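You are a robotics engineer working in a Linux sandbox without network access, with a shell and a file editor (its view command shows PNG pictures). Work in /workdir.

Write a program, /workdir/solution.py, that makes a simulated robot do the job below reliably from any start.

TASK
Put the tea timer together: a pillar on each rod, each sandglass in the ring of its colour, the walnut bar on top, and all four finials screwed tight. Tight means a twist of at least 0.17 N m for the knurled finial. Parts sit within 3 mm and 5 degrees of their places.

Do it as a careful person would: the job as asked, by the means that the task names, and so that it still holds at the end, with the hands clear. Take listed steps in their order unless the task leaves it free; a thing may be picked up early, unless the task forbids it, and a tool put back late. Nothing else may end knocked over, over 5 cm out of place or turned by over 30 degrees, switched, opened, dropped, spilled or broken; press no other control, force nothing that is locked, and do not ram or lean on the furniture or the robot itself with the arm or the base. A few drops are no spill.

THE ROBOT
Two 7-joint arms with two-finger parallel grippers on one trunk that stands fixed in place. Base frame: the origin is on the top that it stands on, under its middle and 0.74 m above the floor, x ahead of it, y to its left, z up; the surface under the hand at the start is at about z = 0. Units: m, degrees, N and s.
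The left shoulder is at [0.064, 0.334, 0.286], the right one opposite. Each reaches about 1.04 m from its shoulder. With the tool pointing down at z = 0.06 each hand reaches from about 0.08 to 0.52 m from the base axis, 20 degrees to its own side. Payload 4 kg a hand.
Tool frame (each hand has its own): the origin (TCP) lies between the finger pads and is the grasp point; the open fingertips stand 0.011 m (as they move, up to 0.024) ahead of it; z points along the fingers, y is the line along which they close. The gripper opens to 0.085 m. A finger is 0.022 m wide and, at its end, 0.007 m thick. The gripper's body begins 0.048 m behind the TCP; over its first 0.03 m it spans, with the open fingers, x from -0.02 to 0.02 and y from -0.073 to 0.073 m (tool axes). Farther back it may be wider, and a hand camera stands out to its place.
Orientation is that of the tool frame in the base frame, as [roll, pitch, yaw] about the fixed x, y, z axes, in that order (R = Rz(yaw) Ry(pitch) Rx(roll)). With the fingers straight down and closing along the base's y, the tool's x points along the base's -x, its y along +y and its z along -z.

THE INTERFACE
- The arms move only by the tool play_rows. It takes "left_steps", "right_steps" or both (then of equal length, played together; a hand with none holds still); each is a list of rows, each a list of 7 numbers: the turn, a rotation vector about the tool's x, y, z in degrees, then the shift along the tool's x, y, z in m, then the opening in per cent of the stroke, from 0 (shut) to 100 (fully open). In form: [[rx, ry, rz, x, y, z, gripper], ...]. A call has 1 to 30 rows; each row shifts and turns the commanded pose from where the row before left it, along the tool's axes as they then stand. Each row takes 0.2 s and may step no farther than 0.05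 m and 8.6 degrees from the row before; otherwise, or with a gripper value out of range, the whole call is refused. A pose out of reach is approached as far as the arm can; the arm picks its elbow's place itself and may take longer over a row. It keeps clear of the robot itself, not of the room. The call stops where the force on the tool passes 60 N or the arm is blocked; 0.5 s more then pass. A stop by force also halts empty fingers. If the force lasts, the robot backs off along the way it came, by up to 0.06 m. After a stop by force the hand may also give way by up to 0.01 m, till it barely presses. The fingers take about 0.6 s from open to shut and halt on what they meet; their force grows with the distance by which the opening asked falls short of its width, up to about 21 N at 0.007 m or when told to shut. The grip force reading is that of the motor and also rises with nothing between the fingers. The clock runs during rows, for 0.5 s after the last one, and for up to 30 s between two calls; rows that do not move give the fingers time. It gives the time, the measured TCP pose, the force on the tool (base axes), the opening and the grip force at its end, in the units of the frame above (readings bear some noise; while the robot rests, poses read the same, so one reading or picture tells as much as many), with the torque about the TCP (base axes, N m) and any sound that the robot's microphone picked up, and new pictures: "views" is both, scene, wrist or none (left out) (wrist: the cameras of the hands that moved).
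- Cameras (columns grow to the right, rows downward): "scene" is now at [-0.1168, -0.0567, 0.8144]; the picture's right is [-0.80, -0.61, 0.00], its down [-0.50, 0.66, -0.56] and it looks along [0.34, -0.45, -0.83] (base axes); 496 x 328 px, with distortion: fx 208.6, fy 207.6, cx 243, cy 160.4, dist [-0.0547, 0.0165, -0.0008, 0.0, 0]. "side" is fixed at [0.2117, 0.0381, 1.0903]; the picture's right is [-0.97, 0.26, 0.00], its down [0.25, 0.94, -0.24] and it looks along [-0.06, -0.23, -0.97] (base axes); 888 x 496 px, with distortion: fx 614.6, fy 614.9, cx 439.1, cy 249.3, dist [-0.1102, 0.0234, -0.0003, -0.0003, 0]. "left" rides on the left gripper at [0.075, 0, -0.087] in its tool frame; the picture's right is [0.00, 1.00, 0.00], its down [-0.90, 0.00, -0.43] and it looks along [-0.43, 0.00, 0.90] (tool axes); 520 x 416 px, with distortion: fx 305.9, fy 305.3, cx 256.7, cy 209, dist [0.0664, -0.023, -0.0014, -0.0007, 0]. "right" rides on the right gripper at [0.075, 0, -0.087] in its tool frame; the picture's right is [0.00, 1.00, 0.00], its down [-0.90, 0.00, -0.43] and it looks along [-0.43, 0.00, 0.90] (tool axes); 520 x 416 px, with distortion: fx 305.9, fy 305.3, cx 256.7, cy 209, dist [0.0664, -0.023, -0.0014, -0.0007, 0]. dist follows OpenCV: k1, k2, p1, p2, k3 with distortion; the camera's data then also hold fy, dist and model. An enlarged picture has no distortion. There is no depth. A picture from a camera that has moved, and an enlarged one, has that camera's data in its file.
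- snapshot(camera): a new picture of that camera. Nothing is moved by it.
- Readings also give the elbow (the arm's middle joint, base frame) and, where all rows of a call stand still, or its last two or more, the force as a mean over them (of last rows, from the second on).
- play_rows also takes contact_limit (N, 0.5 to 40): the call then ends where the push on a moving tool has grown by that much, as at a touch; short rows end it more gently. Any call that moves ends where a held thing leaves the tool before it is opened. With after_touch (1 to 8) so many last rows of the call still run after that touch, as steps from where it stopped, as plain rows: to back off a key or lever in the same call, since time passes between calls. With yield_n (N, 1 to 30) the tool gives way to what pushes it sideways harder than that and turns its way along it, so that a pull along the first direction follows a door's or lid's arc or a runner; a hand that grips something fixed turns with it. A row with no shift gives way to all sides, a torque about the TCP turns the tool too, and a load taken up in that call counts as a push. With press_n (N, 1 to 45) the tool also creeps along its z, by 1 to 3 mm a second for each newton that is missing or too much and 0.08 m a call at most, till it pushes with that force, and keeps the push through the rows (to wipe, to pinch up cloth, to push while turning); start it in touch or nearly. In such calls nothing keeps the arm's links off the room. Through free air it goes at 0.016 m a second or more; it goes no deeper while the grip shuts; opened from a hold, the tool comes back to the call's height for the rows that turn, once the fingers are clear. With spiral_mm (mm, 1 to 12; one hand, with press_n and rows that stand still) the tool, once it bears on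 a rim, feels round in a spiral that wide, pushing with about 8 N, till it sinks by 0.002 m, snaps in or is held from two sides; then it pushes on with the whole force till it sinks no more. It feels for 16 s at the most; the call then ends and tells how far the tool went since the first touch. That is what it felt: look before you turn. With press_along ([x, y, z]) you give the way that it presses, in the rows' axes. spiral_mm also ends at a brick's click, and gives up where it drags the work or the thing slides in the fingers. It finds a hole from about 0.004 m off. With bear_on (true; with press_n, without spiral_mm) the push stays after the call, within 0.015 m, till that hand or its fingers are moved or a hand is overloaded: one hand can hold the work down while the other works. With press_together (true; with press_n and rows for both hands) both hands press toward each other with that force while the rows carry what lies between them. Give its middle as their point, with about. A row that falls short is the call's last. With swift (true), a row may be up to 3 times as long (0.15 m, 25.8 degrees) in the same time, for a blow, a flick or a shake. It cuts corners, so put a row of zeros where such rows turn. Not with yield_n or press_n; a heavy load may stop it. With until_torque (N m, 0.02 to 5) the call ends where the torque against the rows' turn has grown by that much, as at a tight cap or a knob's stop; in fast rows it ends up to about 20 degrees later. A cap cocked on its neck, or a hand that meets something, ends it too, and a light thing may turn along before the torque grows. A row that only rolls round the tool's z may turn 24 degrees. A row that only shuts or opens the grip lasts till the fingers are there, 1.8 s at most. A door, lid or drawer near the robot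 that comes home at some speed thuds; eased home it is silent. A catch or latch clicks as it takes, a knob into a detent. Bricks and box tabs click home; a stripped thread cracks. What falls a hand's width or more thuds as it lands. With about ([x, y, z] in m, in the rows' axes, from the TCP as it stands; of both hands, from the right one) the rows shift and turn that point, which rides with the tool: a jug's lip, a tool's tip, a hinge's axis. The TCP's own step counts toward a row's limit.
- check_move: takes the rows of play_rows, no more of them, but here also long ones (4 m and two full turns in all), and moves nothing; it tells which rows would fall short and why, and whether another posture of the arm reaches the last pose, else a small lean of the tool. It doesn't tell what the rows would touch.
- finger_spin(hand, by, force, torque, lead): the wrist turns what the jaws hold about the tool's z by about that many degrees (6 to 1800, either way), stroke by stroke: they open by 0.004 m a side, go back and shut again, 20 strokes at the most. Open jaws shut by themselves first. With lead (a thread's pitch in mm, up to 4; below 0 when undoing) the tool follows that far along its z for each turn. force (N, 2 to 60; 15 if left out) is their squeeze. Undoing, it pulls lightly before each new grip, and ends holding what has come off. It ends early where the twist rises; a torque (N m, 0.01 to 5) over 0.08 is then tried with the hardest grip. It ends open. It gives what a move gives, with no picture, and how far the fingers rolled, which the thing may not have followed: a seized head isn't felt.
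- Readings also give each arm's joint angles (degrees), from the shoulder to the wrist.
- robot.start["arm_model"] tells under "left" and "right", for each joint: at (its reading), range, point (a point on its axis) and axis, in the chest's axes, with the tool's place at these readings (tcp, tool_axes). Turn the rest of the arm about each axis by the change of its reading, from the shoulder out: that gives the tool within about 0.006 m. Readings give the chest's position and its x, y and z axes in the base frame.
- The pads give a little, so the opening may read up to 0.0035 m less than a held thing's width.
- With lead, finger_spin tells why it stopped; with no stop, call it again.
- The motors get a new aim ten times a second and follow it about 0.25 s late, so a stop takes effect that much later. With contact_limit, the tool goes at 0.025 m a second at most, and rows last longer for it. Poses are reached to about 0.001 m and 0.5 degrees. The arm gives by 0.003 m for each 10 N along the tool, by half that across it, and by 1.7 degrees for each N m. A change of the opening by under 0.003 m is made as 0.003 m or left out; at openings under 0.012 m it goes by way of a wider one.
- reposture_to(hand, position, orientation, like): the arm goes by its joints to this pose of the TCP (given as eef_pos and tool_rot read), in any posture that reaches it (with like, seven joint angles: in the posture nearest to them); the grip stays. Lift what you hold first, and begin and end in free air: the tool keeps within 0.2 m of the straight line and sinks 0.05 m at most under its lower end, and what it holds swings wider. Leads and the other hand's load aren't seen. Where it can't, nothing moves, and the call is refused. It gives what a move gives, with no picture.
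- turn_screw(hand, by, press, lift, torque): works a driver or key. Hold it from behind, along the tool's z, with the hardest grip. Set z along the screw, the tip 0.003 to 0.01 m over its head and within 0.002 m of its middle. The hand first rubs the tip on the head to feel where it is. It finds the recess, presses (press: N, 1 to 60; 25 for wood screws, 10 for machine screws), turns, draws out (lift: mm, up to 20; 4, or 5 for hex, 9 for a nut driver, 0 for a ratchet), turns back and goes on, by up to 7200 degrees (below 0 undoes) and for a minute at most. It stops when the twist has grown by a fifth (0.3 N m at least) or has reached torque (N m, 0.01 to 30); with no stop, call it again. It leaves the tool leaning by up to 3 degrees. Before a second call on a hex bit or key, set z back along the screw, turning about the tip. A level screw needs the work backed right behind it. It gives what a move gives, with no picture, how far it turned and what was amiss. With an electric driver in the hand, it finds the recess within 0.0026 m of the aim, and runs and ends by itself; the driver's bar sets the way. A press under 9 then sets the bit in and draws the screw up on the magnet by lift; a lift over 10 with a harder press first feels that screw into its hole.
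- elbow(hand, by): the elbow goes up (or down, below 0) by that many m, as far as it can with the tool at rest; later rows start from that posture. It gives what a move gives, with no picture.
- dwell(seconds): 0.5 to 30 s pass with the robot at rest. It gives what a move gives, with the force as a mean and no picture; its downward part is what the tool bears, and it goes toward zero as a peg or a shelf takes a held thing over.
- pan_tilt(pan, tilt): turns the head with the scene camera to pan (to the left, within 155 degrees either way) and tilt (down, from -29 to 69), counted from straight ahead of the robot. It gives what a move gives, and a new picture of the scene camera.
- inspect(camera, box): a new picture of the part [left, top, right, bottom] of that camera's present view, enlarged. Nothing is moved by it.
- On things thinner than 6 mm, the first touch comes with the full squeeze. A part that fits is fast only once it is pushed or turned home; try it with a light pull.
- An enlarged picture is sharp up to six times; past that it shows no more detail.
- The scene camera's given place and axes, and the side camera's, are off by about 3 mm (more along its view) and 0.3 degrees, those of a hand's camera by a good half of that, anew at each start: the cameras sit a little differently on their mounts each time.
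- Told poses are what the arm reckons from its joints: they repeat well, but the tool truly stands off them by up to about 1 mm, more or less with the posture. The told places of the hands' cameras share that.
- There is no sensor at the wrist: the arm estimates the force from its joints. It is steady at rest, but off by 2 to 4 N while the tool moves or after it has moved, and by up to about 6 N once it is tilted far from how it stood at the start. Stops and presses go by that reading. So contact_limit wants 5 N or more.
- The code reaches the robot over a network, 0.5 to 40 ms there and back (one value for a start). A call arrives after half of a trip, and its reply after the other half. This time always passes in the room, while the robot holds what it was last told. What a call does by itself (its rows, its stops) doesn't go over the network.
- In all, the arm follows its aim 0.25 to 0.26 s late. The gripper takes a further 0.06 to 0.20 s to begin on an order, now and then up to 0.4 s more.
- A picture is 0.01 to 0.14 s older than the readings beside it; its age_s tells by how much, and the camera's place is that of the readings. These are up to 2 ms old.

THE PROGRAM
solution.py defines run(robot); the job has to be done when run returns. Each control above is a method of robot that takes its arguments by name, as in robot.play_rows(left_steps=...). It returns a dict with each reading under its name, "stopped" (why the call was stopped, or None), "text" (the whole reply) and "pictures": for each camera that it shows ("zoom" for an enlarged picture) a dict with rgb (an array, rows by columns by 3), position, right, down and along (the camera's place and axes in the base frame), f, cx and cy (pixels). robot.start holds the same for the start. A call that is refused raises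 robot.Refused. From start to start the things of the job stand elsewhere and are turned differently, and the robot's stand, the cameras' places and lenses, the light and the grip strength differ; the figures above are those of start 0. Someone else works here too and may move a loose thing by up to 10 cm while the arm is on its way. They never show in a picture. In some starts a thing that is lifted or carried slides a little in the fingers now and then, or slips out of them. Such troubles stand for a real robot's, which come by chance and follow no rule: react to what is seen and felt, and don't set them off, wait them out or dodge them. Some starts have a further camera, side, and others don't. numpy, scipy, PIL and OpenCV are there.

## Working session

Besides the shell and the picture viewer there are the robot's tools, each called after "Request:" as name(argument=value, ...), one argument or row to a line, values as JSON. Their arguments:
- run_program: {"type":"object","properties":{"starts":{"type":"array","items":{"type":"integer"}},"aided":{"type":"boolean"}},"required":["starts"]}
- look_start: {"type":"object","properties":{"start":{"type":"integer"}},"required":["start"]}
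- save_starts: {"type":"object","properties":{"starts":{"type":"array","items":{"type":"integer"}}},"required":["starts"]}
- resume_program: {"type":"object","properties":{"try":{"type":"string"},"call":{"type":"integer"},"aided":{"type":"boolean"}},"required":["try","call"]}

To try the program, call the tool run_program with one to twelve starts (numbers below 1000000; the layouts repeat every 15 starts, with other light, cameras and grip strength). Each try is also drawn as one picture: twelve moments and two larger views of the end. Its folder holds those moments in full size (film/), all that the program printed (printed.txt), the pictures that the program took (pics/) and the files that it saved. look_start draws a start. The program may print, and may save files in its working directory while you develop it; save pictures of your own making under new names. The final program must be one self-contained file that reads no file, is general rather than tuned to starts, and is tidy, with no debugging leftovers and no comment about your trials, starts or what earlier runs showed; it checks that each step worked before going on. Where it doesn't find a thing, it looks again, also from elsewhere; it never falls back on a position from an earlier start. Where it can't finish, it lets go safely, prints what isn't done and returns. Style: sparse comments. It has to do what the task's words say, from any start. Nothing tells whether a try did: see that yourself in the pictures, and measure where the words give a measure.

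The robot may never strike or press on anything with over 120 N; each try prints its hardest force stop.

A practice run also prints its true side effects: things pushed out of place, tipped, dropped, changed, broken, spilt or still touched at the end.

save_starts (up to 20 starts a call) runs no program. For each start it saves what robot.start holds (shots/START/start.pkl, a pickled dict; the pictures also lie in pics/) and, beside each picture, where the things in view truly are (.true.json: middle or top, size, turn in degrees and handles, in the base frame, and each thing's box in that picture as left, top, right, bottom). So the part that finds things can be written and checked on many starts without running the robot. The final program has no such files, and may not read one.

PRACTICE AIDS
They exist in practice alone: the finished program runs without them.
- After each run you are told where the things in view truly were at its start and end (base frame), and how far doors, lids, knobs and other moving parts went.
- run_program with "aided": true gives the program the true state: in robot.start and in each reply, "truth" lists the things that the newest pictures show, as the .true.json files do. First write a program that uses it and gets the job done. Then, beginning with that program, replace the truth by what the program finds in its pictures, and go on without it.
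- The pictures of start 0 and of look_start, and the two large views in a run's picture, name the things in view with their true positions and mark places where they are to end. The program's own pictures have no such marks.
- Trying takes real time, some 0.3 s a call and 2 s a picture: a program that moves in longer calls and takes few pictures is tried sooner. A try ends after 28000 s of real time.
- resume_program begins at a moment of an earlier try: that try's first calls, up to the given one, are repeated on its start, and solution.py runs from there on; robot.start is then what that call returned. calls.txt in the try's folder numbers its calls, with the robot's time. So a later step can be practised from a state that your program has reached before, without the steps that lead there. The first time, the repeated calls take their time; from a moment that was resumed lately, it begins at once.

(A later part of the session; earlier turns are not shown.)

View /tmp/s187c.png

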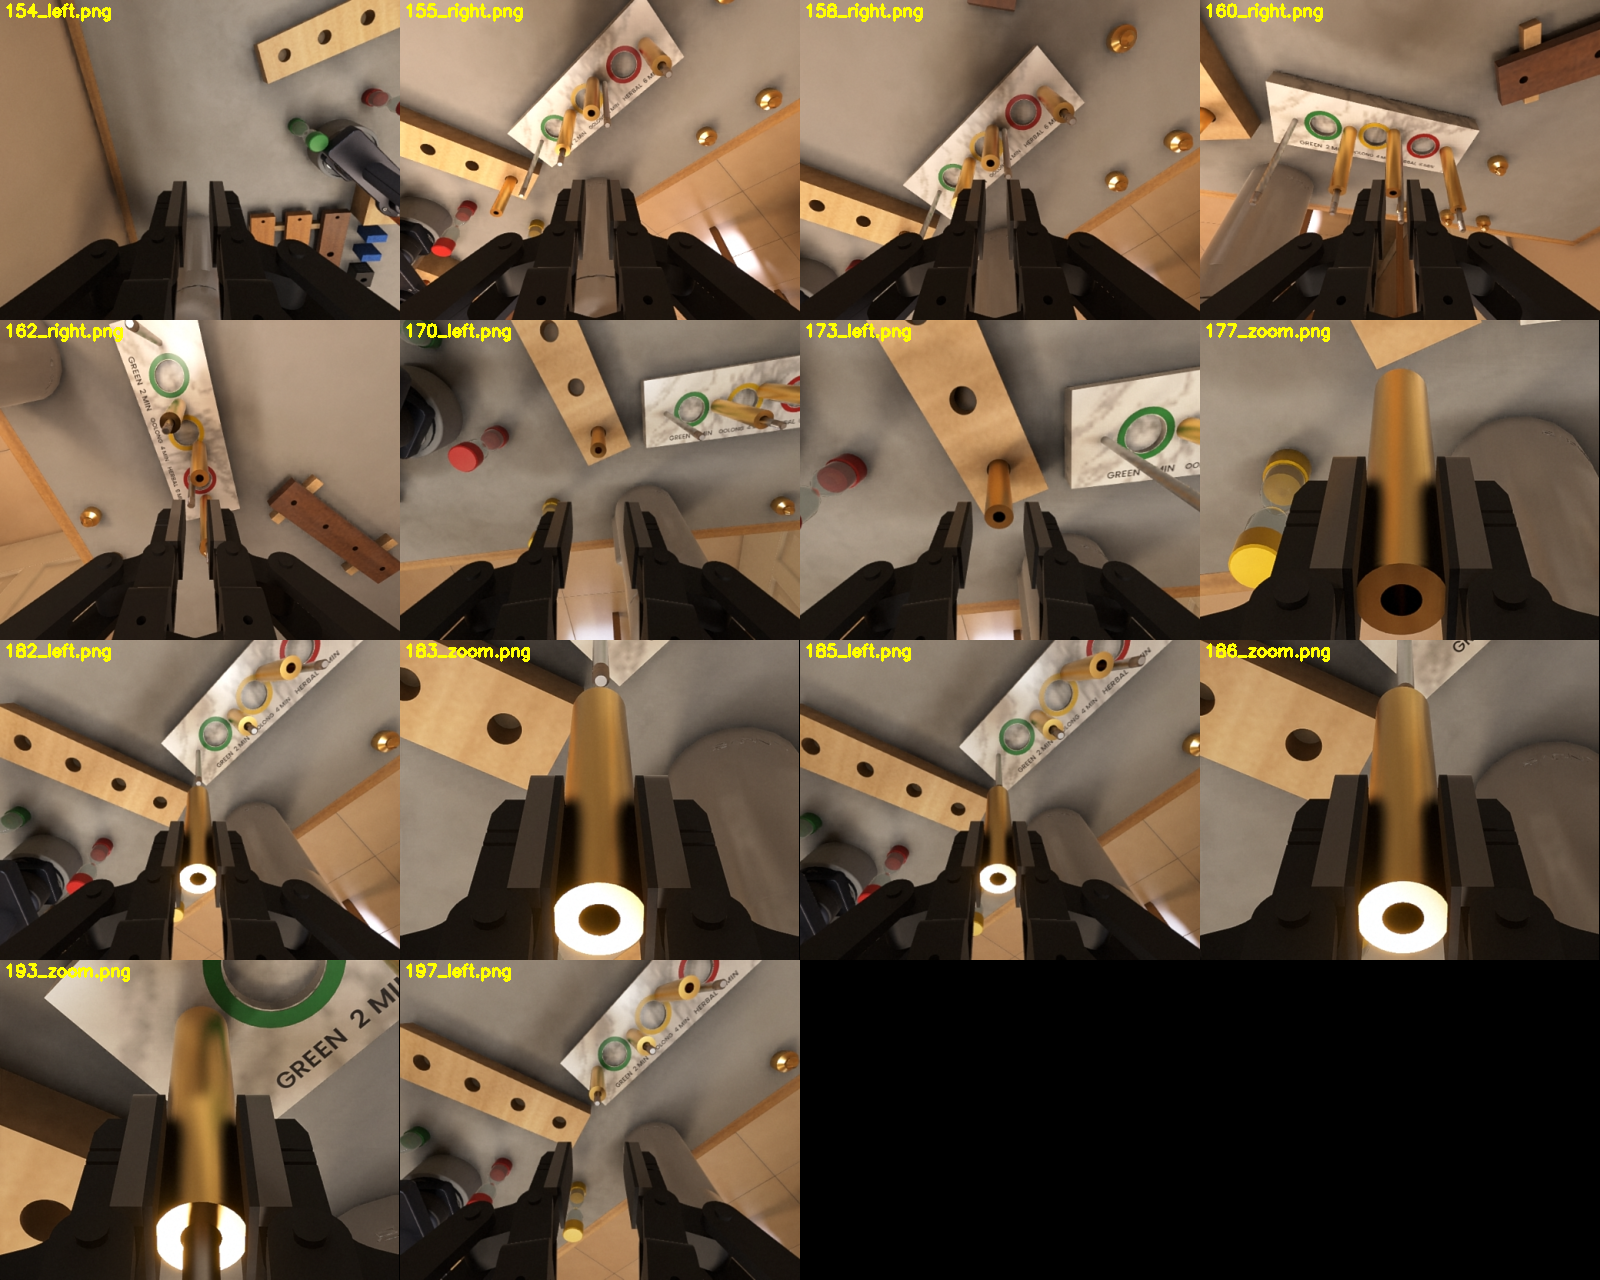

